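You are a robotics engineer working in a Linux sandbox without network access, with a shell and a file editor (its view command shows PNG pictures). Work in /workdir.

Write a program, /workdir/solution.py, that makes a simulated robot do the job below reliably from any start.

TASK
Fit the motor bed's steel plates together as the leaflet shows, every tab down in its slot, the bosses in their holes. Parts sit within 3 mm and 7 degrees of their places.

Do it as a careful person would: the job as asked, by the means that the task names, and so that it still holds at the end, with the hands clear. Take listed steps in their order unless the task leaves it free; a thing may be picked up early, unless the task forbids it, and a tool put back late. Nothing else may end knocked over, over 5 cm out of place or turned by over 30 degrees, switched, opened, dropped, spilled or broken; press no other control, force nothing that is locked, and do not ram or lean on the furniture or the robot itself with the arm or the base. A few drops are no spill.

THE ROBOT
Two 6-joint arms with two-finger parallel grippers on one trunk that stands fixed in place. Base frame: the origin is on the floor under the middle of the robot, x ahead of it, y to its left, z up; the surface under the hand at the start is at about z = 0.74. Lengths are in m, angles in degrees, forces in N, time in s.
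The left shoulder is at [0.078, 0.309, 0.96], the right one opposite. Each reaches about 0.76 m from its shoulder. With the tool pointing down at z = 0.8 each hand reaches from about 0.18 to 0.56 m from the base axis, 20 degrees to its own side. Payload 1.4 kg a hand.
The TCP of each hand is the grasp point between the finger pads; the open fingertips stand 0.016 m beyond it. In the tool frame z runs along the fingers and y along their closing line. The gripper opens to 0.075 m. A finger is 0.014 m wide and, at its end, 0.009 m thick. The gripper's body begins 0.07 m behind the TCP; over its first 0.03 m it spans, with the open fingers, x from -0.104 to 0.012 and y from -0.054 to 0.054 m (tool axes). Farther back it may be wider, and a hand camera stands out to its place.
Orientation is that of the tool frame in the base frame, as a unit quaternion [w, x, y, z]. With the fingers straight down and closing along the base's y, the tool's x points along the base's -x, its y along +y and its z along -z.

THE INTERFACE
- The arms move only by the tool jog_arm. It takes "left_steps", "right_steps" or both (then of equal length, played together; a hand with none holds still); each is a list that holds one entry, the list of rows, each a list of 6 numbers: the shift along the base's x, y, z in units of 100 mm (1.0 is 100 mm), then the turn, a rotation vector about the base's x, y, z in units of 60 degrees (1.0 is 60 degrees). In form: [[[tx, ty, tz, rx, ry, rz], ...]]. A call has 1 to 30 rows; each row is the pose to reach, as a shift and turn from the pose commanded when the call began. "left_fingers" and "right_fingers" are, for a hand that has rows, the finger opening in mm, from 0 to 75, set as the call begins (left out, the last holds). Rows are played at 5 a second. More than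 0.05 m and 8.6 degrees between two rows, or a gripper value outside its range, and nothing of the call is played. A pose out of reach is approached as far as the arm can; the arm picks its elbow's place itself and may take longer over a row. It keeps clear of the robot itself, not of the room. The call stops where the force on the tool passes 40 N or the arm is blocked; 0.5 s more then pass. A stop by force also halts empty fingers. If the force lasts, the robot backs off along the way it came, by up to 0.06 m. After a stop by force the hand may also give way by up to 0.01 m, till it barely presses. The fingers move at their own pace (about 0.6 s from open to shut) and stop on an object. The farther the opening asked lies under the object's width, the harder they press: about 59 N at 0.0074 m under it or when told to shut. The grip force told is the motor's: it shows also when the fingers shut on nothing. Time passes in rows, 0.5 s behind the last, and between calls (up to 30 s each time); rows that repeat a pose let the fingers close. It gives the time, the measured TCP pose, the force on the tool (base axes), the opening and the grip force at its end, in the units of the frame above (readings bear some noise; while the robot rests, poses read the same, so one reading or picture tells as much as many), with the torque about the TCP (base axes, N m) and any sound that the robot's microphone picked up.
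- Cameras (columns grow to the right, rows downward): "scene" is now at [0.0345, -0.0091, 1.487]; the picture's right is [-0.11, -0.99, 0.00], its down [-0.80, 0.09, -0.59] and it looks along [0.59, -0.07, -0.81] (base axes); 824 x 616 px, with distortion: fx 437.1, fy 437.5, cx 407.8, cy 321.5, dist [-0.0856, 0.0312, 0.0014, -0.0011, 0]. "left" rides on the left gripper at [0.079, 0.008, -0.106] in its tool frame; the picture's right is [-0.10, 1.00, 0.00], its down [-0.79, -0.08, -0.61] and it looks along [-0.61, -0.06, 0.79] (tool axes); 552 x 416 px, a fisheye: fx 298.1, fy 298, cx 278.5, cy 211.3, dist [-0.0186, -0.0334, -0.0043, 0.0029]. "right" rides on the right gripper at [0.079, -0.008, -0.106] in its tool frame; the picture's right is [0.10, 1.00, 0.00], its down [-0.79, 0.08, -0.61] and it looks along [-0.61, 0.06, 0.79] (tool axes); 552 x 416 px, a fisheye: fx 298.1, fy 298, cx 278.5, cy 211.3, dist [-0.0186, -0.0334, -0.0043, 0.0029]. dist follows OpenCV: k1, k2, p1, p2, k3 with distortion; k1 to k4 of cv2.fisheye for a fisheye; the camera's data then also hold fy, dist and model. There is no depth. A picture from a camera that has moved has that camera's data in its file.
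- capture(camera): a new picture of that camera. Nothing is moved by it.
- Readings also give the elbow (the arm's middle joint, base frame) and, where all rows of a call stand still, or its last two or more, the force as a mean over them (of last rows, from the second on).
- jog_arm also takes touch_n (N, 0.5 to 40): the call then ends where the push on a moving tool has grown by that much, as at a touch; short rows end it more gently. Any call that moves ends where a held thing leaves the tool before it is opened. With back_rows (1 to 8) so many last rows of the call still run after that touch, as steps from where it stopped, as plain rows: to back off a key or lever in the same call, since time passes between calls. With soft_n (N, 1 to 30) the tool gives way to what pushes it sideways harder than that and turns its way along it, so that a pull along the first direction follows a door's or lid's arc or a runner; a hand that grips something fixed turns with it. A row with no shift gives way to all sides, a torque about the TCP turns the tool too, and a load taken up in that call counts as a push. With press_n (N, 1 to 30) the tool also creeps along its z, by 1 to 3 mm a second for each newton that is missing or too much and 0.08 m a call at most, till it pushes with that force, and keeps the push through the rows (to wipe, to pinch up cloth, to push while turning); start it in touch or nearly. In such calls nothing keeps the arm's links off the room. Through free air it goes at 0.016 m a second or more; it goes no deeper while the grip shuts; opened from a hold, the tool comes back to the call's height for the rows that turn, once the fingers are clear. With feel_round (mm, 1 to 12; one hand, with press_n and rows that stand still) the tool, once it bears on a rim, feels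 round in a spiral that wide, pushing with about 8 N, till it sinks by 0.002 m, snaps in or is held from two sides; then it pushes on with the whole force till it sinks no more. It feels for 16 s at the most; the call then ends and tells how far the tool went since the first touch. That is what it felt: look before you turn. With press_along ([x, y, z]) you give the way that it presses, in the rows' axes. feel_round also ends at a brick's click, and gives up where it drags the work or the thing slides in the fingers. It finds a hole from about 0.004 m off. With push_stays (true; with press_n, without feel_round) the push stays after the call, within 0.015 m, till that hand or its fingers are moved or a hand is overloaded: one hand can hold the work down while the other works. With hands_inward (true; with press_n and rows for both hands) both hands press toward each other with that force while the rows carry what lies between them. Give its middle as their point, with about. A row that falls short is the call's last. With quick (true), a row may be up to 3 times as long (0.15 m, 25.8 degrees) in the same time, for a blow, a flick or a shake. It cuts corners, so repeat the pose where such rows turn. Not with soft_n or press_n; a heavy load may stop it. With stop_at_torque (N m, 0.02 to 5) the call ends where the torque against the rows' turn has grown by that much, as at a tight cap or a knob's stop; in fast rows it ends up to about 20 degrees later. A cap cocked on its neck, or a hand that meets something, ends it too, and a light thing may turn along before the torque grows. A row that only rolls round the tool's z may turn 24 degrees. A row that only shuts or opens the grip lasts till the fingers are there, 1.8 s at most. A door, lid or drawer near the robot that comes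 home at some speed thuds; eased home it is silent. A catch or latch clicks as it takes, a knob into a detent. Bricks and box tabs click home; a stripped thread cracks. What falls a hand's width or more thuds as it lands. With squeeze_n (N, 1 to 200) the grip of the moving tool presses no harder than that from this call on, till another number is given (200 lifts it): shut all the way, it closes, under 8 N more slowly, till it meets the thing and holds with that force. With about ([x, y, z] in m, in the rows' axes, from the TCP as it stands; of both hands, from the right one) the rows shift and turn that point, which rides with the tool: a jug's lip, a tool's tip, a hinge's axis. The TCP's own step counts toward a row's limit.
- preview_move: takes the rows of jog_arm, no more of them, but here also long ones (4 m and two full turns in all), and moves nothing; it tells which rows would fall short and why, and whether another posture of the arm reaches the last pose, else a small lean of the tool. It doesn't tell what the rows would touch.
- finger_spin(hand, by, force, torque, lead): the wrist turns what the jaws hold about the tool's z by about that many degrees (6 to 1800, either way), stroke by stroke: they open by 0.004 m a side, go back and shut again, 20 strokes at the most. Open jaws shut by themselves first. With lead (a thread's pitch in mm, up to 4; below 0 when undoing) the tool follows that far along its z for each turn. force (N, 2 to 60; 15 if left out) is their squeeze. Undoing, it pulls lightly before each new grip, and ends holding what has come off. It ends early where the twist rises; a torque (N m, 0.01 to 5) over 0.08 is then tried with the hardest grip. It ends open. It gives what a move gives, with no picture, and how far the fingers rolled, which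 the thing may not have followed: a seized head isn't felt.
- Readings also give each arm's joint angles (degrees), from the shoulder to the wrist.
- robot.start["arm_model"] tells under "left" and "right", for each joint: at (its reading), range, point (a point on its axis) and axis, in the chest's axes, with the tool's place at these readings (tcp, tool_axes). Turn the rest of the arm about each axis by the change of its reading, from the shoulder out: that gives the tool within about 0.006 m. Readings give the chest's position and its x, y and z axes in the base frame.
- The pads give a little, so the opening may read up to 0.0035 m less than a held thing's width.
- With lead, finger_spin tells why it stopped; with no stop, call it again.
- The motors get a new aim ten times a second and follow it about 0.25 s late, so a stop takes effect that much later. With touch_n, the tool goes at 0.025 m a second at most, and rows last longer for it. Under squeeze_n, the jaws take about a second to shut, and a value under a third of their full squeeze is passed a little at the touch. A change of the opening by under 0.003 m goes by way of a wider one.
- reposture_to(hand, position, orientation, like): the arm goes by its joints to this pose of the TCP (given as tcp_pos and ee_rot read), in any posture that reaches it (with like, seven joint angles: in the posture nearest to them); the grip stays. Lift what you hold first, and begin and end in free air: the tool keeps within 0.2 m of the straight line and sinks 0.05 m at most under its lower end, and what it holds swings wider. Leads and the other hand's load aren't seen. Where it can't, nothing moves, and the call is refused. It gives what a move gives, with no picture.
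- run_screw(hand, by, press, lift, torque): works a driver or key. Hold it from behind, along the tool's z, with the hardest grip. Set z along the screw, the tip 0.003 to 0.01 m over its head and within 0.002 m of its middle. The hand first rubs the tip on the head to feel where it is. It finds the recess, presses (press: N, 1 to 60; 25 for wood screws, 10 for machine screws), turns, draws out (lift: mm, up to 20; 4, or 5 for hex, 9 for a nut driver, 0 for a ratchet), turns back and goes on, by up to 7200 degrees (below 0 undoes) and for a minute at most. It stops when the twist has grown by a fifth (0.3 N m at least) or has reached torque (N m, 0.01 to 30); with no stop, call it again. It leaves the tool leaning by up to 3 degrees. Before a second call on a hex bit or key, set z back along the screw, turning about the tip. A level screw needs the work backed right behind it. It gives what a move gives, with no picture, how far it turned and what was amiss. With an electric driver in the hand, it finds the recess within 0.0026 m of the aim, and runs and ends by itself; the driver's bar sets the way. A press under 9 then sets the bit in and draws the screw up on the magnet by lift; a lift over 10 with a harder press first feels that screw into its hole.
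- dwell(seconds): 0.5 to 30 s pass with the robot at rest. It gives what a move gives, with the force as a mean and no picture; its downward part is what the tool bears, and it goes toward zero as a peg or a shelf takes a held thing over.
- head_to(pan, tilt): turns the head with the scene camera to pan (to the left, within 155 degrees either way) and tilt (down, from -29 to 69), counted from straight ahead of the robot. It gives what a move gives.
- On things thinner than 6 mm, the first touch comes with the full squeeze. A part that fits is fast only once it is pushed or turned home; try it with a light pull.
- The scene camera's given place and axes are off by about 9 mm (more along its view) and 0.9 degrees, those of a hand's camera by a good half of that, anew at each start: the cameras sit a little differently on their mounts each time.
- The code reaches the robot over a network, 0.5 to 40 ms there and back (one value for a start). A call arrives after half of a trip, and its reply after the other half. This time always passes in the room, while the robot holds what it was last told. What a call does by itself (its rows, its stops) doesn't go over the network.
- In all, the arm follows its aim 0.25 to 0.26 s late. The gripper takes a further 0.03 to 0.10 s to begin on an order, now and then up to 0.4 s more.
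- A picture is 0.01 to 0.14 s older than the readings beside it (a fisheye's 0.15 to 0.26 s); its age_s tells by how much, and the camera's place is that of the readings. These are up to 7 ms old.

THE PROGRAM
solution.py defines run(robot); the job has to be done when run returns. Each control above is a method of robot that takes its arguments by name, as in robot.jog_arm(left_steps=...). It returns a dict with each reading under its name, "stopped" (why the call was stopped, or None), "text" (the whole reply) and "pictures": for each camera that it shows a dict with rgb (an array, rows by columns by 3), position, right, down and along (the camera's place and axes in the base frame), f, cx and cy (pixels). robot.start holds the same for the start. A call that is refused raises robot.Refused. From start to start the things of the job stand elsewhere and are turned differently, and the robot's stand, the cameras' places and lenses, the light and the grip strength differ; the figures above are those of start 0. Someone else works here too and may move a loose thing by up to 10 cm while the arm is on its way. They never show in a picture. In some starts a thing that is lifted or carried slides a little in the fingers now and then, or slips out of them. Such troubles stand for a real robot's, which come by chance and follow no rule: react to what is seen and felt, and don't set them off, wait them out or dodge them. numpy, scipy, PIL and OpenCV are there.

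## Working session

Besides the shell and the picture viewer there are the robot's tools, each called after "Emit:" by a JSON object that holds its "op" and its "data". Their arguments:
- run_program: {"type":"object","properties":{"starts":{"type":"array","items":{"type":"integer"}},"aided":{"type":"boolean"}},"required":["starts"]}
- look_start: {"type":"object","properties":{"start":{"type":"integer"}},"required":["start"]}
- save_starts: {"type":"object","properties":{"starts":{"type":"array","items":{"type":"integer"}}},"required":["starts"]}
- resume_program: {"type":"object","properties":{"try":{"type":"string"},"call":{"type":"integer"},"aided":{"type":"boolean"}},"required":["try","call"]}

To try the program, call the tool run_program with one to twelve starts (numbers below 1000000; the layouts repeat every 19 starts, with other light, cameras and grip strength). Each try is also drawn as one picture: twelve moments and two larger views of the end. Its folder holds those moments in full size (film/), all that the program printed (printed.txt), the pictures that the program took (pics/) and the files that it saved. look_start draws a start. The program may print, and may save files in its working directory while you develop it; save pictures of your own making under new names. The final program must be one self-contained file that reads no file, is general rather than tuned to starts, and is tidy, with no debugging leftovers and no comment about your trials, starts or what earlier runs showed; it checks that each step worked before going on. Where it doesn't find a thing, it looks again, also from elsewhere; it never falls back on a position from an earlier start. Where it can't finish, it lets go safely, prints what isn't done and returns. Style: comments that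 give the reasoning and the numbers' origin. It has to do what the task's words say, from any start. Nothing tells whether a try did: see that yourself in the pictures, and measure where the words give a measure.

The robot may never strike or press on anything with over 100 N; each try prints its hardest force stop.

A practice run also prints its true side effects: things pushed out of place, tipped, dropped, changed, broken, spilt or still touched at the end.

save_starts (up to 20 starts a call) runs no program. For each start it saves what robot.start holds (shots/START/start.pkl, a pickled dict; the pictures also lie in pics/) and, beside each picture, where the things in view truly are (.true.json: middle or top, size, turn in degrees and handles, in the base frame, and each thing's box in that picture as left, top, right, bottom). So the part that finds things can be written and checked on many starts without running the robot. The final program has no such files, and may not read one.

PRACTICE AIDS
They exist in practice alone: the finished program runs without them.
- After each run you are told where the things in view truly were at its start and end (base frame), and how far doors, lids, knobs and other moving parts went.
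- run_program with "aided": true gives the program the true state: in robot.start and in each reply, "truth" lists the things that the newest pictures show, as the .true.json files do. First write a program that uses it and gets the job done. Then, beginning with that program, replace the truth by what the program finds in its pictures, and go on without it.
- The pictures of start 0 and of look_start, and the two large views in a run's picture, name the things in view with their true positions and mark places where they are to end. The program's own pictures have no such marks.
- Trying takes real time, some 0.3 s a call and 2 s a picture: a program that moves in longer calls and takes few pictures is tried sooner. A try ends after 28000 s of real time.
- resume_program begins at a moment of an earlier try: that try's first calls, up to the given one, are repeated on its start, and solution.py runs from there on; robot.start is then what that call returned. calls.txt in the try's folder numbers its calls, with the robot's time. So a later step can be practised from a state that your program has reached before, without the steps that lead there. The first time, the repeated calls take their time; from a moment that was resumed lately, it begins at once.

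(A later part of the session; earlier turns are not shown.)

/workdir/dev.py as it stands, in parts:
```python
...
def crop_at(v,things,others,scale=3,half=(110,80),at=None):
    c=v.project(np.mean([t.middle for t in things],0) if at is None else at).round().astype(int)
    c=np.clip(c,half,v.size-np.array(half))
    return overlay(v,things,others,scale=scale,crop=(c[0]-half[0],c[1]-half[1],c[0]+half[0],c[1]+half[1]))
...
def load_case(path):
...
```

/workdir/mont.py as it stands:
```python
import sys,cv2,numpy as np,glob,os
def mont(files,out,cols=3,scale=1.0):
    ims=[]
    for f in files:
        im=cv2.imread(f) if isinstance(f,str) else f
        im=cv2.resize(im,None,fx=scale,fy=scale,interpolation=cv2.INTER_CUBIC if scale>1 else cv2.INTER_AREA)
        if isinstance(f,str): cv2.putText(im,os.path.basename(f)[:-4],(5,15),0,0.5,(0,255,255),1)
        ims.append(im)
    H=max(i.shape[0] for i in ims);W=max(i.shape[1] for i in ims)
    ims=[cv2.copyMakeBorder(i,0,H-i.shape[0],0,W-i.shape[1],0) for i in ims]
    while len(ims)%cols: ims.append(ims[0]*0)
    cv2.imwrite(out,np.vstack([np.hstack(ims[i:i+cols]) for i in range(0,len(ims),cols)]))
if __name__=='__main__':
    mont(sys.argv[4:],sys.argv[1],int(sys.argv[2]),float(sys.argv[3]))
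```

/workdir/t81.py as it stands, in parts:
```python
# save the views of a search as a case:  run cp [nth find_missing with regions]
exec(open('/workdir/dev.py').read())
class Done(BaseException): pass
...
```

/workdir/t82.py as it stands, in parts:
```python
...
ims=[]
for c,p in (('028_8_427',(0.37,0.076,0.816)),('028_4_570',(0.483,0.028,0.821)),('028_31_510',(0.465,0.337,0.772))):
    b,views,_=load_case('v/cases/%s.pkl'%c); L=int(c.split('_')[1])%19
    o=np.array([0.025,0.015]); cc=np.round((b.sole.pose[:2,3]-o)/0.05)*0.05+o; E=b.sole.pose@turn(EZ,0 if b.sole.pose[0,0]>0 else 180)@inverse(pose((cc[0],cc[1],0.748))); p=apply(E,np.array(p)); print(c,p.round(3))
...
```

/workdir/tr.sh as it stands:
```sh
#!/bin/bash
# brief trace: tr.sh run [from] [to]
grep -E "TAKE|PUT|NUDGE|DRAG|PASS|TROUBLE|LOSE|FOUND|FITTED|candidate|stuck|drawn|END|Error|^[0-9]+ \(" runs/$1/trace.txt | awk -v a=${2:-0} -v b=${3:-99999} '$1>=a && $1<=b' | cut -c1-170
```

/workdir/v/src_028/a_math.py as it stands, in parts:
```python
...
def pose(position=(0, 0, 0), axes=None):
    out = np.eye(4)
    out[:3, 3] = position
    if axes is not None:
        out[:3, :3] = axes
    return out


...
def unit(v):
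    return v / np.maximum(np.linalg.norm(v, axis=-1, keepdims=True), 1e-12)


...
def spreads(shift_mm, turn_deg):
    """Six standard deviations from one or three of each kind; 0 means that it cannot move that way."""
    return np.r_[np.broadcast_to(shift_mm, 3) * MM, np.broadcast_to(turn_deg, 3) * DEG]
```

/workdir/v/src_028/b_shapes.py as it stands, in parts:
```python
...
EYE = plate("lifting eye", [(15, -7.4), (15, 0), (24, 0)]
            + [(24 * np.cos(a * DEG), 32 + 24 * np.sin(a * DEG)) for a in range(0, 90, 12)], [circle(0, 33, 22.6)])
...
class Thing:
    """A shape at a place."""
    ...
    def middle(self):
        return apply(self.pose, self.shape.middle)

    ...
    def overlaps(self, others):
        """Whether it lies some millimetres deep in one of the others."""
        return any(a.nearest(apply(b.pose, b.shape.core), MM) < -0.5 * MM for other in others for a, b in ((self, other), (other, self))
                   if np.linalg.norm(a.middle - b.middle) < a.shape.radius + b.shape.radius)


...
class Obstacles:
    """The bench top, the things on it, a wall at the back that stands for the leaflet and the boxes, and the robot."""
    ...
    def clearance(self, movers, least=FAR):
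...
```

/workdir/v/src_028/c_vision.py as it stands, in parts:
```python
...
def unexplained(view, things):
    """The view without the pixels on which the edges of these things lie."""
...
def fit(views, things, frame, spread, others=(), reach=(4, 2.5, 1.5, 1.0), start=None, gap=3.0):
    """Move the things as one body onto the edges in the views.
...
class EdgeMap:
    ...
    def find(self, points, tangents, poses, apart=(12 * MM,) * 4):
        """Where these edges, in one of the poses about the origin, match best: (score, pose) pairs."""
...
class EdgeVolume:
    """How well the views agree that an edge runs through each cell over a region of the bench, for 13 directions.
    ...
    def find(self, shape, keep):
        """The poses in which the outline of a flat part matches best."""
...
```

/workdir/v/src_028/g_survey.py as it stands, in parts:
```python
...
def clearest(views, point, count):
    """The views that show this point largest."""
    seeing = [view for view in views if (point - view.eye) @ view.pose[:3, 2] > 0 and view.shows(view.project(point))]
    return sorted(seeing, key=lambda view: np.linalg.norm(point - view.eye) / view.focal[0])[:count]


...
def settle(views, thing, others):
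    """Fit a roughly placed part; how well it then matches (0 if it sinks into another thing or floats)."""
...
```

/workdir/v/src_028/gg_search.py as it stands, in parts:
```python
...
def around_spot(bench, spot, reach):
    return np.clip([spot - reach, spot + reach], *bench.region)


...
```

View /workdir/v/m.jpg

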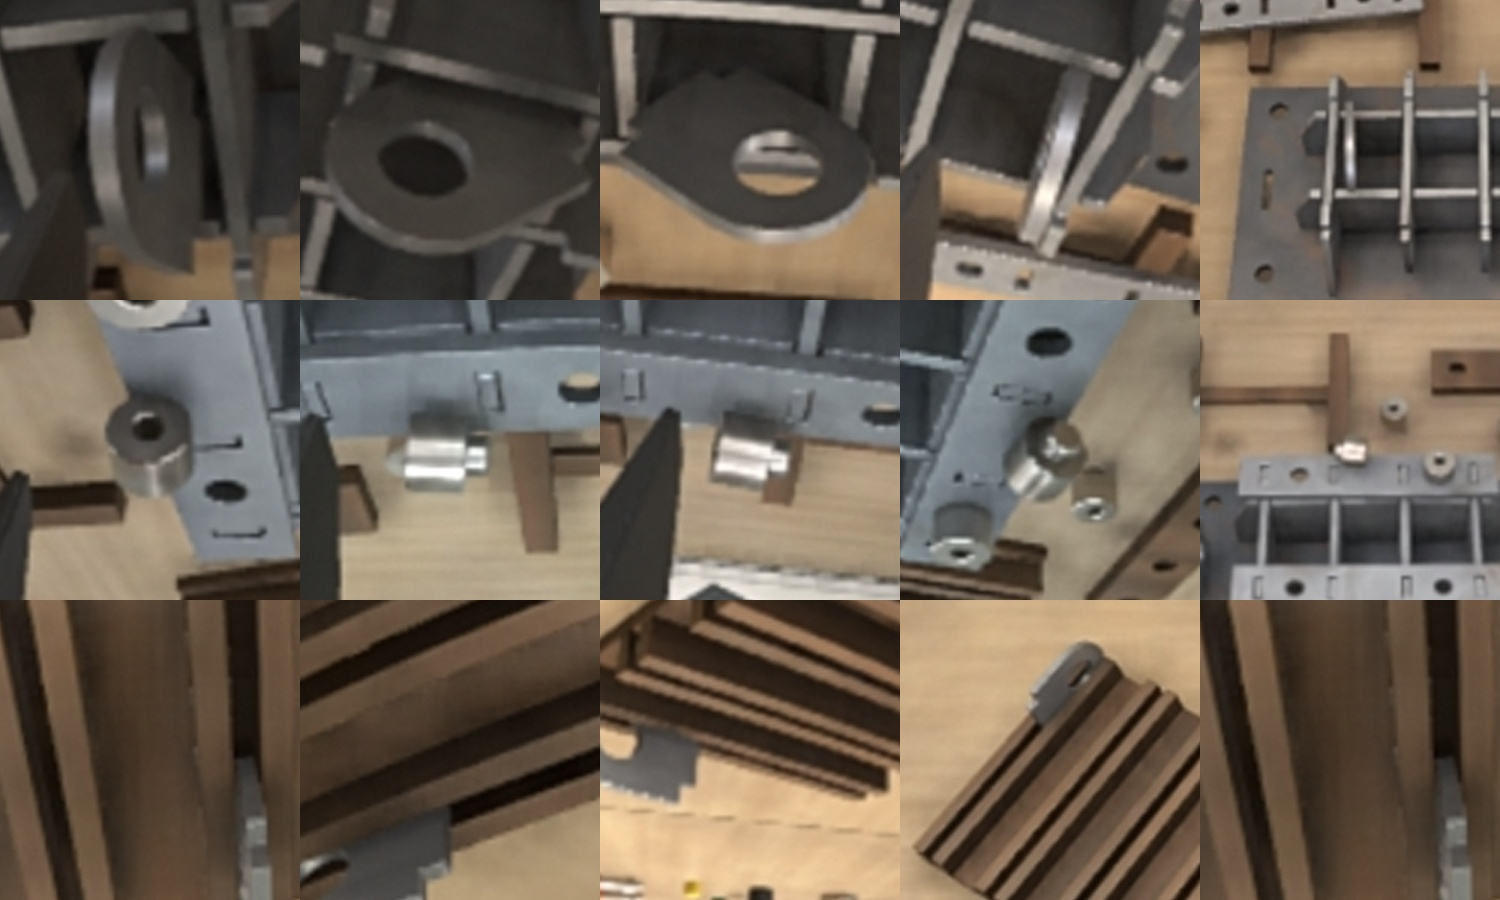

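```bash
cd /workdir && cat > t83.py <<'EOF'
exec(open('/workdir/dev.py').read())
cv2.setNumThreads(1)
def report(V,th,known):
    m=settle(V,th,known); face=th.pose[:3,1]; W=clearest([v for v in V if abs(unit(th.middle-v.eye)@face)>0.22],th.middle,5)
    r=fit(W,[th],th.pose,spreads(0.01,0.01),known,reach=(1,))
    return '%s %s m %.2f sup %.2f n %d views %d ov%d cl%.1f'%(th.middle.round(3),th.pose[2,:3].round(2),m,r.support,r.count,len(W),th.overlaps(known),Obstacles(known).clearance([th])*1000)
ims=[]
for c,p in (('028_8_427',(0.36,0.07,0.816)),('028_31_510',(0.495,0.33,0.772))):
    b,views,_=load_case('v/cases/%s.pkl'%c); t=b.missing[0]; known=b.things; V=[unexplained(v,known) for v in views]; p=np.array(p)
    vol=EdgeVolume(V,around_spot(b,t.middle[:2],0.26)); print(c,'wide')
    for pl in vol.find(EYE,10): print('  ',report(V,Thing(EYE,pl),known))
    vol=EdgeVolume(V,around_spot(b,p[:2],0.06)); print(c,'narrow'); R=[Thing(EYE,pl) for pl in vol.find(EYE,5)]
    for th in R: print('  ',report(V,th,known))
    th=max(R,key=lambda th:settle(V,Thing(EYE,th.pose),known))
    ims.append(np.hstack([crop_at(v,[th],known,3,(50,50)) for v in (clearest(V,p,5)*5)[:5]]))
cv2.imwrite('v/m.jpg',np.vstack(ims))
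EOF
python3 t83.py
```

```text
028_8_427 wide
   [0.48 0.09 0.77] [0.31 0.6  0.74] m 0.00 sup 0.00 n 0 views 0 ov0 cl-2.3
   [0.49 0.1  0.77] [ 0.71  0.63 -0.32] m 0.34 sup 0.00 n 0 views 0 ov0 cl2.0
   [0.48 0.1  0.77] [0.28 0.79 0.55] m 0.25 sup 0.26 n 147 views 3 ov0 cl0.5
   [0.48 0.09 0.77] [-0.21  0.57  0.8 ] m 0.00 sup 0.00 n 0 views 0 ov0 cl-2.9
   [0.48 0.09 0.76] [-0.32  0.68 -0.67] m 0.00 sup 0.00 n 0 views 0 ov0 cl-0.9
   [0.48 0.08 0.77] [0.03 0.59 0.81] m 0.00 sup 0.00 n 0 views 0 ov0 cl-0.5
   [0.48 0.1  0.76] [-0.31  0.64 -0.71] m 0.00 sup 0.00 n 0 views 0 ov0 cl-1.4
   [0.48 0.09 0.77] [ 0.35  0.69 -0.64] m 0.25 sup 0.30 n 62 views 1 ov0 cl-0.6
   [0.49 0.09 0.76] [-0.36  0.77 -0.53] m 0.26 sup 0.31 n 68 views 2 ov0 cl-0.3
   [0.48 0.11 0.76] [ 0.65  0.66 -0.38] m 0.00 sup 0.00 n 0 views 0 ov0 cl-1.4
028_8_427 narrow
   [0.36 0.07 0.82] [-0.77 -0.06  0.64] m 0.71 sup 0.79 n 193 views 2 ov0 cl-1.0
   [0.36 0.07 0.81] [0.57 0.07 0.82] m 0.59 sup 0.73 n 190 views 2 ov0 cl-2.0
   [0.36 0.07 0.82] [-0.87 -0.06  0.48] m 0.59 sup 0.67 n 209 views 2 ov0 cl-1.0
   [0.36 0.07 0.81] [0.38 0.07 0.92] m 0.00 sup 0.70 n 187 views 2 ov1 cl-2.2
   [0.36 0.07 0.82] [0.78 0.06 0.63] m 0.73 sup 0.80 n 193 views 2 ov0 cl-1.0
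028_31_510 wide
   [0.64 0.55 0.76] [0.61 0.77 0.19] m 0.00 sup 0.15 n 149 views 3 ov0 cl-4.0
   [0.62 0.54 0.76] [-0.11  0.77  0.63] m 0.35 sup 0.17 n 51 views 1 ov0 cl-0.2
   [0.68 0.54 0.76] [0.69 0.68 0.24] m 0.00 sup 0.20 n 49 views 1 ov0 cl-3.6
   [0.67 0.54 0.76] [-0.22  0.69  0.69] m 0.27 sup 0.19 n 51 views 1 ov0 cl-2.7
   [0.52 0.52 0.81] [ 0.33  0.71 -0.62] m 0.00 sup 0.43 n 55 views 1 ov0 cl40.0
   [0.52 0.54 0.79] [0.7  0.63 0.33] m 0.00 sup 0.33 n 52 views 1 ov0 cl19.8
   [0.62 0.54 0.76] [0.04 0.77 0.63] m 0.29 sup 0.15 n 160 views 3 ov0 cl0.4
   [0.63 0.54 0.76] [0.01 0.81 0.58] m 0.42 sup 0.15 n 157 views 3 ov0 cl-1.2
   [0.68 0.55 0.76] [-0.73  0.68 -0.07] m 0.30 sup 0.28 n 58 views 1 ov0 cl-1.0
   [0.6  0.54 0.76] [0.06 0.81 0.58] m 0.41 sup 0.15 n 153 views 3 ov0 cl0.5
028_31_510 narrow
   [0.51 0.36 0.77] [ 0.01  0.62 -0.78] m 0.00 sup 0.35 n 54 views 1 ov0 cl3.7
   [0.51 0.36 0.78] [-0.    0.68 -0.73] m 0.00 sup 0.27 n 146 views 2 ov0 cl7.6
   [0.5  0.36 0.78] [0.36 0.63 0.69] m 0.27 sup 0.26 n 133 views 2 ov0 cl2.9
   [0.52 0.35 0.77] [0.17 0.67 0.72] m 0.21 sup 0.29 n 58 views 1 ov0 cl1.0
   [0.51 0.35 0.78] [-0.17  0.71 -0.68] m 0.00 sup 0.36 n 67 views 1 ov0 cl4.9
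```

View /workdir/v/m.jpg

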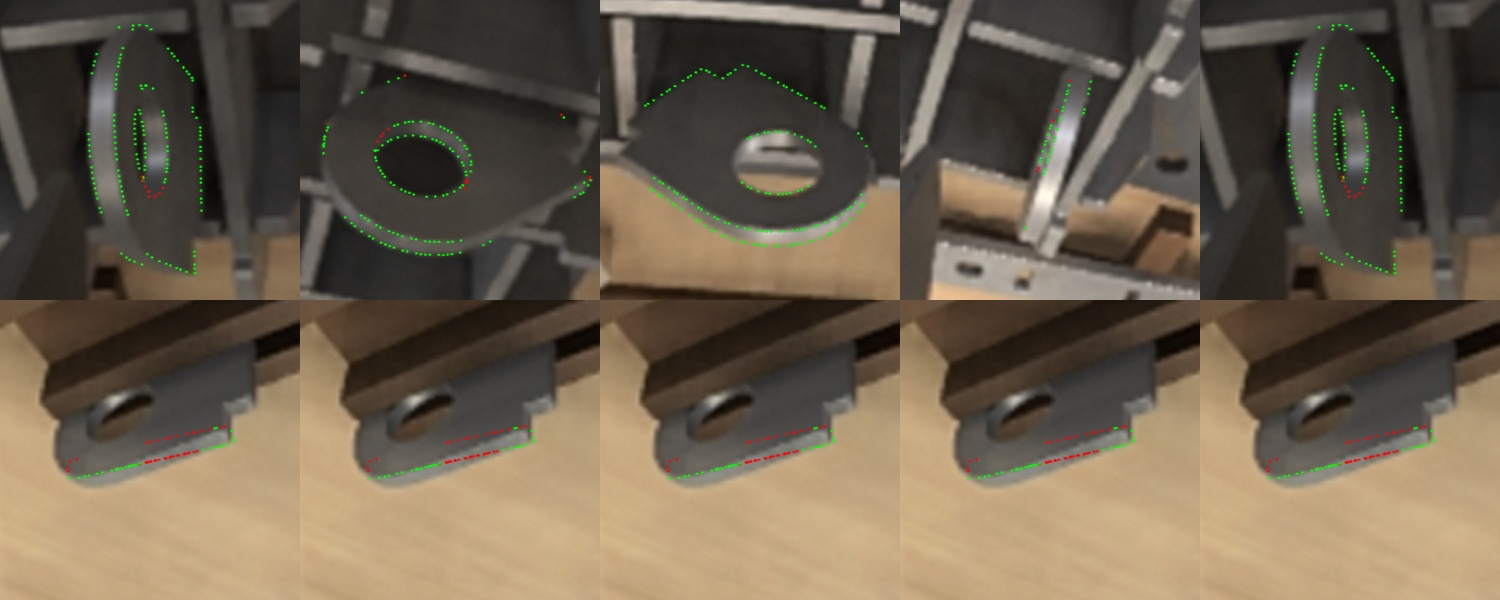

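```bash
cd /workdir && sed -i 's/"TAKE|PUT/"STAGED|TAKE|PUT/' tr.sh; echo == 6; ./tr.sh 028_start6 90 | grep -v "candidate" | cut -c1-125 | sed 's/ \[.*\] \(0\.[0-9]*\) [0-9]*$/ \1/' | head -90
```

```text
== 6
154 FOUND long rib [0.441 -0.328 0.780] [-0.01 0.01 1.00]
154 TAKE long rib right -0.03 5.00 [1.74 0.00 -45.97 0.00 -10.00 0.00]
183 FITTED long rib 0.71
185 TAKE long rib right -0.05 5.00 [0.00 0.00 -45.00 0.00 0.00 0.00]
214 FITTED long rib 0.75
216 TAKE square middle rib left 1.12 5.00 [5.00 0.00 -46.36 0.00 -30.00 0.00]
252 FITTED square middle rib 0.71
254 TAKE square middle rib left 1.35 5.00 [5.00 0.00 -46.36 0.00 -30.00 0.00]
261 STAGED DROP square middle rib 0.75 [0.459 0.083 0.884]
263 TROUBLE the square middle rib slipped out of the fingers
263 LOSE square middle rib [0.457 0.036 0.890]
277 FOUND square middle rib [0.458 0.080 0.779] [-0.01 0.01 1.00]
277 TAKE square middle rib left 3.54 5.00 [13.74 0.00 -53.97 0.00 -10.00 0.00]
306 FITTED square middle rib 0.77
308 TAKE sloped end rib left 1.27 5.00 [5.00 0.00 -46.36 0.00 -30.00 0.00]
315 STAGED DROP sloped end rib 0.69 [0.45 -0.07 0.90]
317 TROUBLE the sloped end rib slipped out of the fingers
317 LOSE sloped end rib [0.45 -0.10 0.92]
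389 LOSE round boss [0.569 -0.099 0.751]
389 LOSE square middle rib [0.433 -0.056 0.779]
402 FOUND sloped end rib [0.450 -0.042 0.811] [0.00 0.99 -0.13]
402 FOUND round boss [0.568 -0.099 0.751] [0.02 -0.00 1.00]
402 TROUBLE a square middle rib is nowhere to be seen
416 TAKE sloped end rib left 5.43 56.00 [2.59 -15.07 -28.00 -89.44 -11.77 11.77]
424 PASS sloped end rib [0.347 -0.015 0.857] [-0.677 -0.595 0.433]
430 TAKE sloped end rib right 8.05 5.00 [-53.42 0.00 -46.43 0.00 20.00 0.00]
440 PASS sloped end rib [0.392 -0.028 0.851] [-0.213 0.433 0.876]
444 TAKE sloped end rib left 7.85 5.00 [58.66 0.00 -43.06 0.00 -60.00 0.00]
479 FITTED sloped end rib 0.71
481 TAKE sloped end rib left 0.98 5.00 [5.00 0.00 -46.36 0.00 -30.00 0.00]
513 FITTED sloped end rib 0.73
514 TAKE lifting eye right -0.05 5.00 [0.00 0.00 -49.00 0.00 0.00 0.00]
521 STAGED DROP lifting eye 0.83 [0.428 -0.176 0.822]
523 TROUBLE the lifting eye slipped out of the fingers
523 LOSE lifting eye [0.434 -0.155 0.811]
538 FOUND lifting eye [0.431 -0.174 0.780] [0.00 -0.01 1.00]
538 TAKE lifting eye right -0.04 5.00 [1.74 0.00 -49.97 0.00 -10.00 0.00]
568 FITTED lifting eye 0.68
570 TAKE lifting eye right 0.27 5.00 [5.00 0.00 -50.36 0.00 -30.00 0.00]
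599 FITTED lifting eye 0.69
601 TAKE top rail left 3.74 34.00 [3.42 0.00 -14.43 0.00 -20.00 0.00]
608 STAGED DROP top rail 0.73 [0.520 0.033 0.878]
610 TROUBLE the top rail slipped out of the fingers
610 LOSE top rail [0.510 -0.001 0.894]
626 FOUND top rail [0.537 0.046 0.755] [-0.05 0.01 1.00]
626 TAKE top rail left 8.10 34.00 [26.43 0.00 -13.76 0.00 -40.00 0.00]
658 FITTED top rail 0.73
660 TAKE top rail right 6.36 34.00 [7.66 0.00 -12.65 0.00 -50.00 0.00]
684   stuck
703   stuck
716   stuck
718 TROUBLE the top rail does not go in
740   stuck
761   stuck
776   stuck
778 TROUBLE the top rail does not go in
791   stuck
805   stuck
821   stuck
823 TROUBLE the top rail does not go in
823 PUT top rail [0.429 -0.509 0.813] [-0.730 -0.000 0.683]
831 TROUBLE the top rail is not where it was
831 LOSE top rail [0.429 -0.512 0.813]
840 FOUND top rail [0.416 -0.504 0.744] [-0.00 0.00 1.00]
840 TAKE top rail right 2.64 34.00 [0.00 0.00 -13.00 0.00 0.00 0.00]
847 TROUBLE the top rail slipped out of the fingers
847 LOSE top rail [0.463 -0.395 0.859]
856 FOUND top rail [0.455 -0.415 0.748] [-0.00 0.23 0.97]
856 LOSE round boss [0.430 -0.452 0.751]
856 FOUND round boss [0.420 -0.491 0.751] [-1.00 0.00 0.01]
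856 DRAG right -45 [379.99 -417.27 999.66 26.19] [379.99 -462.27 949.75 313.01]
861   drawn [-0.75 -44.02 -4.11] miss [1.17 -1.51 -1.74] [-1.40 0.00 6.90]
864 TAKE top rail right 3.28 34.00 [1.74 0.00 -13.97 0.00 -10.00 0.00]
885 FITTED top rail 0.81
886 TAKE round boss right 1.02 21.60 [5.00 0.00 -11.86 0.00 -30.00 0.00]
892 TROUBLE the round boss did not come between the fingers as it should
892 LOSE round boss [0.569 -0.100 0.750]
908 FOUND round boss [0.598 -0.037 0.751] [0.03 -0.03 1.00]
908 TAKE round boss right 1.35 21.60 [6.43 0.00 -11.26 0.00 -40.00 0.00]
936 FITTED round boss 0.75
```

```bash
cd /workdir && echo == 14; ./tr.sh 028_start14 150 | grep -v "candidate\|FITTED\|LOSE" | cut -c1-110 | tail -62; echo == 17;  ./tr.sh 028_start17 600 | grep -v "candidate\|FITTED\|LOSE" | cut -c1-110 | head -22
```

```text
== 14
235 TAKE sloped end rib left 1.34 5.00 [5.00 0.00 -46.36 0.00 -30.00 0.00]
271 TAKE sloped end rib left 1.08 5.00 [5.00 0.00 -46.36 0.00 -30.00 0.00]
278 STAGED DROP sloped end rib 0.87 [0.369 0.134 0.895]
280 TROUBLE the sloped end rib slipped out of the fingers
295 FOUND sloped end rib [0.366 0.133 0.776] [0.00 -0.02 1.00]
295 TAKE lifting eye right -0.07 5.00 [0.00 0.00 -49.00 0.00 0.00 0.00]
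320 TAKE lifting eye right 0.95 5.00 [7.66 0.00 -48.65 0.00 -50.00 0.00]
327 STAGED DROP lifting eye 0.94 [0.367 0.187 0.845]
329 TROUBLE the lifting eye slipped out of the fingers
345 FOUND lifting eye [0.366 0.162 0.767] [0.001 0.761 0.649]
345 TAKE lifting eye left 11.40 48.00 [-0.00 13.45 -27.66 31.30 31.30 -85.99]
351 PUT lifting eye [0.461 0.301 0.755] [0.00 0.00 1.00]
363 TAKE lifting eye left -0.04 5.00 [1.74 0.00 -49.97 0.00 -10.00 0.00]
393 TAKE top rail right 3.34 34.00 [3.42 0.00 -14.43 0.00 -20.00 0.00]
425 TAKE top rail left 3.62 34.00 [0.00 0.00 -13.00 0.00 0.00 0.00]
432 STAGED DROP top rail 0.50 [0.432 0.232 0.851]
434 TROUBLE the top rail slipped out of the fingers
449 FOUND top rail [0.432 0.228 0.760] [-0.17 -0.01 0.98]
449 TAKE top rail left 1.94 34.00 [5.00 0.00 -14.36 0.00 -30.00 0.00]
478 TAKE round boss right 0.81 21.60 [2.59 0.00 -11.77 0.00 -15.00 0.00]
509 TAKE round boss left 0.91 21.60 [2.59 0.00 -11.77 0.00 -15.00 0.00]
540 TAKE round boss right 0.76 21.60 [0.00 0.00 -10.50 0.00 0.00 0.00]
571 TAKE round boss right 2.02 21.60 [7.66 0.00 -10.15 0.00 -50.00 0.00]
580 STAGED DROP round boss 0.69 [0.37 0.09 0.93]
582 TROUBLE the round boss slipped out of the fingers
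598 FOUND round boss [0.356 -0.001 0.758] [0.03 -0.03 -1.00]
598 TROUBLE the round boss cannot be taken as it lies
611 FOUND round boss [0.348 0.012 0.758] [0.01 0.02 -1.00]
611 TROUBLE the round boss cannot be taken as it lies
624 FOUND round boss [0.371 0.116 0.759] [-0.694 0.001 0.720]
624 TAKE round boss right 0.73 21.60 [2.59 0.00 -11.77 0.00 -15.00 0.00]
631 PUT round boss [0.452 -0.360 0.754] [0.00 0.00 1.00]
638 TAKE round boss right 1.12 21.60 [5.00 0.00 -11.86 0.00 -30.00 0.00]
645 PUT round boss [0.482 -0.120 0.754] [0.00 0.00 1.00]
652 TAKE round boss right 0.96 21.60 [-3.42 0.00 -11.93 0.00 20.00 0.00]
659 PUT round boss [0.452 -0.420 0.754] [0.00 0.00 1.00]
668 TAKE top rail right 2.36 34.00 [1.74 0.00 -13.97 0.00 -10.00 0.00]
676 PUT top rail [0.422 -0.480 0.743] [0.00 0.00 1.00]
685 TAKE top rail left 2.30 34.00 [1.74 0.00 -13.97 0.00 -10.00 0.00]
692 PUT top rail [0.392 0.540 0.743] [0.00 0.00 1.00]
699 TAKE lifting eye left 0.20 5.00 [0.00 0.00 -49.00 0.00 0.00 0.00]
705 PUT lifting eye [0.461 0.301 0.755] [0.00 0.00 1.00]
715 TAKE lifting eye left 0.08 5.00 [3.42 0.00 -50.43 0.00 -20.00 0.00]
721 PUT lifting eye [0.443 0.456 0.755] [0.00 0.00 1.00]
733 TAKE sloped end rib left 1.04 5.00 [12.00 0.00 -45.00 0.00 0.00 0.00]
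739 PUT sloped end rib [0.455 0.352 0.755] [0.00 0.00 1.00]
747 TAKE sloped end rib left 1.21 5.00 [-1.57 0.00 -45.76 0.00 -40.00 0.00]
753 PUT sloped end rib [0.449 0.404 0.755] [0.00 0.00 1.00]
766 TAKE square middle rib right 0.98 5.00 [5.00 0.00 -46.36 0.00 -30.00 0.00]
773 PUT square middle rib [0.373 -0.253 0.748] [0.00 0.00 1.00]
784 TAKE square middle rib right 0.98 5.00 [5.00 0.00 -46.36 0.00 -30.00 0.00]
790 PUT square middle rib [0.380 -0.308 0.748] [0.00 0.00 1.00]
799 TAKE long rib right -0.04 5.00 [1.74 0.00 -45.97 0.00 -10.00 0.00]
805 PUT long rib [0.316 -0.205 0.755] [0.00 0.00 1.00]
816 NUDGE round boss left 90 36 [0.382 0.089 0.753] [-0.008 0.080 -0.000] 3
820 TROUBLE the round boss is not quite where it was
821 TROUBLE the round boss cannot be taken as it lies
837 FOUND round boss [0.372 0.116 0.760] [0.750 0.007 0.662]
837 NUDGE round boss right -90 0 [0.372 0.122 0.775] [0.000 0.080 0.000] 5
843 TROUBLE the right arm: the pose is out of reach
845 TROUBLE the right arm: the pose is out of reach
848 TROUBLE the round boss cannot be taken as it lies
== 17
621 TAKE round boss right 1.12 21.60 [5.00 0.00 -11.86 0.00 -30.00 0.00]
652 TAKE round boss right 1.20 21.60 [5.00 0.00 -11.86 0.00 -30.00 0.00]
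683 TAKE round boss left 2.03 21.60 [7.66 0.00 -10.15 0.00 -50.00 0.00]
691 STAGED DROP round boss 0.58 [0.558 0.081 0.881]
693 TROUBLE the round boss slipped out of the fingers
708 FOUND round boss [0.589 0.081 0.751] [-0.02 -0.01 -1.00]
708 TROUBLE the round boss cannot be taken as it lies
721 FOUND round boss [0.589 0.081 0.751] [0.01 0.04 -1.00]
721 TROUBLE the round boss cannot be taken as it lies
734 FOUND round boss [0.589 0.081 0.751] [0.06 -0.01 -1.00]
734 TROUBLE the round boss cannot be taken as it lies
747 FOUND round boss [0.589 0.081 0.751] [0.06 -0.00 -1.00]
747 TROUBLE the round boss cannot be taken as it lies
760 FOUND round boss [0.589 0.081 0.751] [0.08 -0.04 -1.00]
760 TROUBLE the round boss cannot be taken as it lies
773 FOUND round boss [0.589 0.081 0.751] [0.09 -0.00 -1.00]
773 TROUBLE the round boss cannot be taken as it lies
786 FOUND round boss [0.589 0.081 0.751] [0.04 -0.00 -1.00]
786 TROUBLE the round boss cannot be taken as it lies
799 FOUND round boss [0.589 0.081 0.751] [0.05 0.02 -1.00]
799 TROUBLE the round boss cannot be taken as it lies
812 FOUND round boss [0.589 0.081 0.751] [0.06 0.01 -1.00]
```

```bash
cd /workdir && ls && wc -l src/*.py
```

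```text
a2.py
build.py
dev.py
e1.py
e10.py
e11.py
e2.py
e3.py
e4.py
e5.py
e6.py
e7.py
e8.py
e9.py
ed.py
lg.py
mont.py
pics
rec.py
rect.py
runs
shots
solution.py
src
start0
t1.py
t10.py
t11.py
t12.py
t13.py
t14.py
t15.py
t16.py
t17.py
t18.py
t19.py
t2.py
t20.py
t21.py
t22.py
t23.py
t24.py
t25.py
t26.py
t27.py
t28.py
t29.py
t3.py
t30.py
t31.py
t32.py
t33.py
t34.py
t35.py
t36.py
t37.py
t38.py
t39.py
t4.py
t40.py
t41.py
t42.py
t43.py
t44.py
t45.py
t46.py
t47.py
t48.py
t49.py
t5.py
t50.py
t51.py
t52.py
t53.py
t54.py
t55.py
t56.py
t57.py
t58.py
t59.py
t6.py
t60.py
t61.py
t62.py
t63.py
t64.py
t65.py
t66.py
t67.py
t68.py
t69.py
t7.py
t70.py
t71.py
t72.py
t73.py
t74.py
t75.py
t76.py
t77.py
t78.py
t79.py
t8.py
t80.py
t81.py
t82.py
t83.py
t9.py
tr.sh
v
xbase.py
xkin.py
xkin2.py
   117 src/a_math.py
   233 src/b_shapes.py
   459 src/c_vision.py
   187 src/d_arm_model.py
   183 src/e_arm.py
   224 src/f_bench.py
   220 src/g_survey.py
   151 src/gg_search.py
   371 src/h_plan.py
   120 src/i_handle.py
   234 src/ii_drag.py
   242 src/j_fit.py
   178 src/k_run.py
  2919 total
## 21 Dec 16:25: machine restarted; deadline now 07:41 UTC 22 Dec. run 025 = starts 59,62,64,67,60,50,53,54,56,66
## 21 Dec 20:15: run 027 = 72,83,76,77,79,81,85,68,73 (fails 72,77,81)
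```

```bash
cd /workdir && cat src/g_survey.py
```

```text
# --------------------------------------------------------------------------------------
# Finding the parts.
# --------------------------------------------------------------------------------------

def standing(shape, x, y):
    """A plate in the groove at y of a stand, its lowest point on the 8 mm board."""
    return Thing(shape, shift(x * MM, y * MM, 8 * MM - shape.box[0, 2]))


STANDS = {SHORT_STAND: [standing(END_RIB, 0, y) for y in both_ways(78)] + [standing(MIDDLE_RIB, 0, y) for y in both_ways(26)],
          LONG_STAND: [standing(LONG_RIB, 0, y) for y in (0, -55)] + [standing(EYE, x, 55) for x in both_ways(50)]}
FLAT = spreads((6, 6, 0), (0, 0, 3))
CONVINCING = 0.55                 # true fits find 0.6 to 0.9 of their edges, false ones about 0.3


def placed(things, place):
    return [Thing(thing.shape, place @ thing.pose) for thing in things]


def clearest(views, point, count):
    """The views that show this point largest."""
    seeing = [view for view in views if (point - view.eye) @ view.pose[:3, 2] > 0 and view.shows(view.project(point))]
    return sorted(seeing, key=lambda view: np.linalg.norm(point - view.eye) / view.focal[0])[:count]


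def telling(result, shape):
    """A fit's support. A boss's head looks alike from both ends, so its bore or spigot has to match nearly as well."""
    if shape is not BOSS or not result.count:
        return result.support
    inner = np.hypot(*BOSS.points[np.concatenate([edges.index for edges in result.sets]), :2].T) < 8 * MM
    return min(result.support, (result.each[inner].sum() + 2) / (inner.sum() + 4) + 0.17)


def refit(views, thing, others, spread, frame, motions=None, offsets=None):
    """Fit a thing near where it is believed to be, and move it there. Motions and offsets widen the search."""
    gap, hits = 2 if thing.shape in (BOSS, EYE) else 3, [(0, np.eye(4))]
    if offsets is not None:
        hits += scan([Edges(view, [thing], others, gap) for view in views], motions or [np.eye(4)], offsets, 1.5, apart=3 * MM)
    result = best_fit(views, [thing], frame, spread, others, hits, reach=(6, 4, 2.5, 1.5, 1, 1), gap=gap)
    thing.pose, result.support = result.motion @ thing.pose, telling(result, thing.shape)
    return result


def find_fixture(edge_map, things, yaws, known):
    """The pose at which these things, which stand level on the bench, match best, and the fit there."""
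    poses = [shift(z=TABLE) @ turn(EZ, yaw) for yaw in yaws]
    fits = []
    for _, place in edge_map.find(*top_edges(things, 110), poses):
        result = fit(clearest(edge_map.views, place[:3, 3], 5), placed(things, place), place, FLAT, known,
                     reach=(6, 4, 4, 2.5, 1.5, 1), gap=5)
        fits.append((result.motion @ place, result))
    return max(fits, key=lambda entry: entry[1].support * min(entry[1].count, 300))


def find_leaflet(view, sole):
    """It stands somewhere behind the work and leans back by 30 degrees."""
    foot = pose(sole.pose[:3, 3] + [0.37, 0, -8 * MM])
    leaflet = Thing(LEAFLET, foot @ turn(EY, -60))
    turns = [about(foot[:3, 3], turn(EZ, yaw)) for yaw in range(-16, 17, 2)]
    starts = scan([Edges(view, [leaflet])], turns, grid(4 * MM, 0.12, 0.2, 0), 2.0)
    leaflet.pose = best_fit([view], [leaflet], foot, spreads((100, 100, 2), (0, 2, 10)), (), starts).motion @ leaflet.pose
    return leaflet


def resting(shape, roll, pitch, base, yaws):
    """Poses over the origin with the shape tilted so (degrees), and its lowest point `base` mm above the bench."""
    tilt = turn(EY, pitch) @ turn(EX, roll)
    return [shift(z=TABLE + base * MM - apply(tilt, shape.points)[:, 2].min()) @ turn(EZ, yaw) @ tilt for yaw in yaws]


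def lined_up(view, thing, others):
    """The view, shifted by the few millimetres that its camera may be off, so that it shows a small thing where it is."""
    result = fit([view], [thing], pose(thing.middle, view.pose[:3, :3]), spreads((2, 2, 0), 0), others, reach=(3.5, 2, 1), gap=2)
    view = copy.copy(view)
    view.pose = inverse(result.motion) @ view.pose
    return view


def settle(views, thing, others):
    """Fit a roughly placed part; how well it then matches (0 if it sinks into another thing or floats)."""
    def fit_to(views, reach):
        result = fit(views, [thing], pose(thing.middle, None if thing.shape is BOSS else thing.pose[:3, :3]), spread, others,
                     reach=reach, gap=gap)
        thing.pose = result.motion @ thing.pose
        return result
    spread, gap = {RAIL: (spreads(5, (10, 4, 3)), 4), BOSS: (spreads(3, (2, 2, 8)), 2)}.get(thing.shape, (spreads(5, (8, 6, 4)), 3))
    if thing.shape is not BOSS:   # seen edge on, a flat part is a mere line, for which any edge would do
        face = thing.pose[:3, 2 if thing.shape is RAIL else 1]
        views = [view for view in views if abs(unit(thing.middle - view.eye) @ face) > 0.22]
    views = clearest(views, thing.middle, 5)
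    result = fit_to(views, (5, 3.5, 2.5, 1.5, 1))
    if thing.shape is BOSS and len(views) > 1 and result.support > 0.3:
        result = fit_to([lined_up(view, thing, others) for view in views], (2.5, 1.5, 1))
    if result.count < 40 or thing.overlaps(others) or abs(Obstacles(others).clearance([thing])) > 3 * MM:
        return 0.0
    if thing.shape is BOSS:
        return telling(result, BOSS)
    # A seam in the bench would do for the long edges, so the short ones have to match as well.
    long = np.abs(np.vstack([edges.tangents for edges in result.sets]) @ thing.pose[:3, 0]) > 0.8
    return min(result.each[group].sum() / (group.sum() + 4) for group in (long, ~long))


def distinct(found):
    """Of (match, thing) pairs, the best that leave each other room."""
    kept = []
    for match, thing in sorted(found, key=lambda entry: -entry[0]):
        if match > 0 and not thing.overlaps([t for _, t in kept]):
            kept.append((match, thing))
    return kept


def likely_poses(views, shape, region):
    """Of a rail or a plate. A rail mostly lies about level, and that is quickly tried; one that has fallen may lean any way."""
    edge_map = EdgeMap(views, region)
    # Roll, pitch and the height of the lowest point: the sole plate is 8 mm high, the block and the rest about 13.
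    for lie in ((0, 0, 8), (0, 0, 0), (0, 0, 13), (25, 0, 1), (0, 8, 0), (0, 16, 2)) if shape is RAIL else ():
        poses = resting(shape, *lie, range(0, 360, 4))
        edges = top_edges([Thing(shape, poses[0])], 70)
        # A row of holes also matches one hole further on, and a long edge of anything matches all along itself.
        for _, motion in edge_map.find(*edges, [place @ inverse(poses[0]) for place in poses], [15 * MM] * 2 + [0.07] * 6):
            yield motion @ poses[0]
    yield from EdgeVolume(views, region).find(shape, 10)


def find_flat_part(views, shape, known, region):
    """The likeliest rail or plate that is not among the known things, and how well it matches."""
    views, best = [unexplained(view, known) for view in views], (0.0, None)
    for place in likely_poses(views, shape, region):
        thing = Thing(shape, place)
        best = max(best, (settle(views, thing, known), thing), key=lambda entry: entry[0])
        if best[0] > 0.65:
            break
    return best


def surfaces(spot, things):
    """Heights over the bench of what a small thing near this spot may rest on."""
    columns = spot + grid(8 * MM, 8 * MM, 8 * MM)
    levels = np.arange(0.5, 80) * MM
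    points = np.c_[np.repeat(columns, len(levels), 0), np.tile(TABLE + levels, len(columns))]
    inside = np.any([thing.shape.distance(apply(inverse(thing.pose), points)) < 0 for thing in things], 0)
    tops = (inside.reshape(len(columns), -1) * (levels + 0.5 * MM)).max(1)
    heights, votes = np.unique(np.round(tops / (4 * MM)) * 4 * MM, return_counts=True)
    return heights[np.argsort(-votes)[:2]]


def boss_at(views, spot, known, reach=13 * MM, tries=3):
    """The likeliest boss near a spot, and how well it matches.

    It rests on its spigot, on its side, on the rims of both (which stand 4.8 mm out and 5.3 mm apart) or on its head.
    """
    views, offsets = clearest(views, np.r_[spot, TABLE + 12 * MM], 4), grid(1.5 * MM, reach, reach, 0)
    near = [thing for thing in known if np.linalg.norm(thing.middle[:2] - spot) < thing.shape.radius + 0.12]
    best = (0.0, None)
    for tilt, yaws in ((0, [0]), (90, range(0, 360, 20)), (np.arctan2(5.3, 4.8) / DEG, range(0, 360, 20)), (180, [0])):
        hits = []
        for height in surfaces(spot, known):
            for place in resting(BOSS, 0, tilt, height / MM, yaws):
                boss = Thing(BOSS, shift(*spot) @ place)
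                sets = [Edges(view, [boss], near, 2) for view in views]
                hits += [(score, motion @ boss.pose) for score, motion in scan(sets, [np.eye(4)], offsets, 1.0, 2, 3 * MM)]
        for _, place in sorted(hits, key=lambda hit: -hit[0])[:tries]:
            boss = Thing(BOSS, place)
            best = max(best, (settle(views, boss, known), boss), key=lambda entry: entry[0])
        if best[0] > 0.7:
            break
    return best


def find_bosses(views, known, count, region):
    found = []
    for spot in EdgeMap(views, region, known).spots(count + 9):
        sure = [thing for match, thing in found if match > 0.62]
        if len(sure) < count and all(np.linalg.norm(thing.middle[:2] - spot) > 25 * MM for thing in sure):
            found = distinct(found + [boss_at(views, spot, known)])
    # The glare on a lying boss draws the first fits aside, so the doubtful ones get many more.
    if sum(match > 0.62 for match, _ in found) < count:
        found += [boss_at(views, thing.middle[:2], known, 9 * MM, 12) for match, thing in found[:count + 1] if match <= 0.62]
    return distinct(found)


def find_parts(views, shape, known, count, region):
    """Up to so many parts of one shape, as (match, thing) pairs."""
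    if shape is BOSS:
        return find_bosses(views, known, count, region)[:count]
    found = []
    for _ in range(count):
        found = distinct(found + [find_flat_part(views, shape, known + [thing for _, thing in found], region)])
    return found


def survey(bench):
    """Find everything on the bench, and learn on the way where the hands truly go."""
    bench.park(*bench.arms.values())
    views = [bench.find_sole()]
    for arm in bench.arms.values():
        views += bench.calibrate(arm)
    leaflet = find_leaflet(views[0], bench.sole)
    bench.wall = leaflet.pose[0, 3] + 0.04
    known = [bench.sole, leaflet]
    for shape, turns in ((SHORT_STAND, 180), (LONG_STAND, 360), (REST, 180), (BLOCK, 180)):
        things = [Thing(shape, np.eye(4))] + STANDS.get(shape, [])
        place, result = find_fixture(EdgeMap(views, bench.region, known), things, range(0, turns, 3), known)
        known += placed(things, place)
        trace(shape.name, place[:3, 3], result.support)  #DEV
    for thing in known:
        if thing.shape in PLATES:     # they lean in their grooves
            result = refit(clearest(views, thing.middle, 5), thing, known, spreads((4, 1, 0.3), (5, 0.2, 0.7)), thing.pose)
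            trace(thing.shape.name, result.six * UNITS, result.support)  #DEV
    for shape, count in ((RAIL, 2), (BOSS, 4)):
        found = find_parts(views, shape, known, count, bench.region)
        trace(*[(t.shape.name, t.middle.round(3), round(m, 2)) for m, t in found])  #DEV
        found += [(0, Thing(shape, bench.sole.pose)) for _ in range(count - len(found))]
        known += [thing for match, thing in found if match >= CONVINCING]
        bench.missing += [thing for match, thing in found if match < CONVINCING]
    bench.loose = [thing for thing in known if thing.shape in PARTS]
    bench.fixtures += [thing for thing in known[1:] if thing.shape not in PARTS]
    bench.floor = TABLE
```

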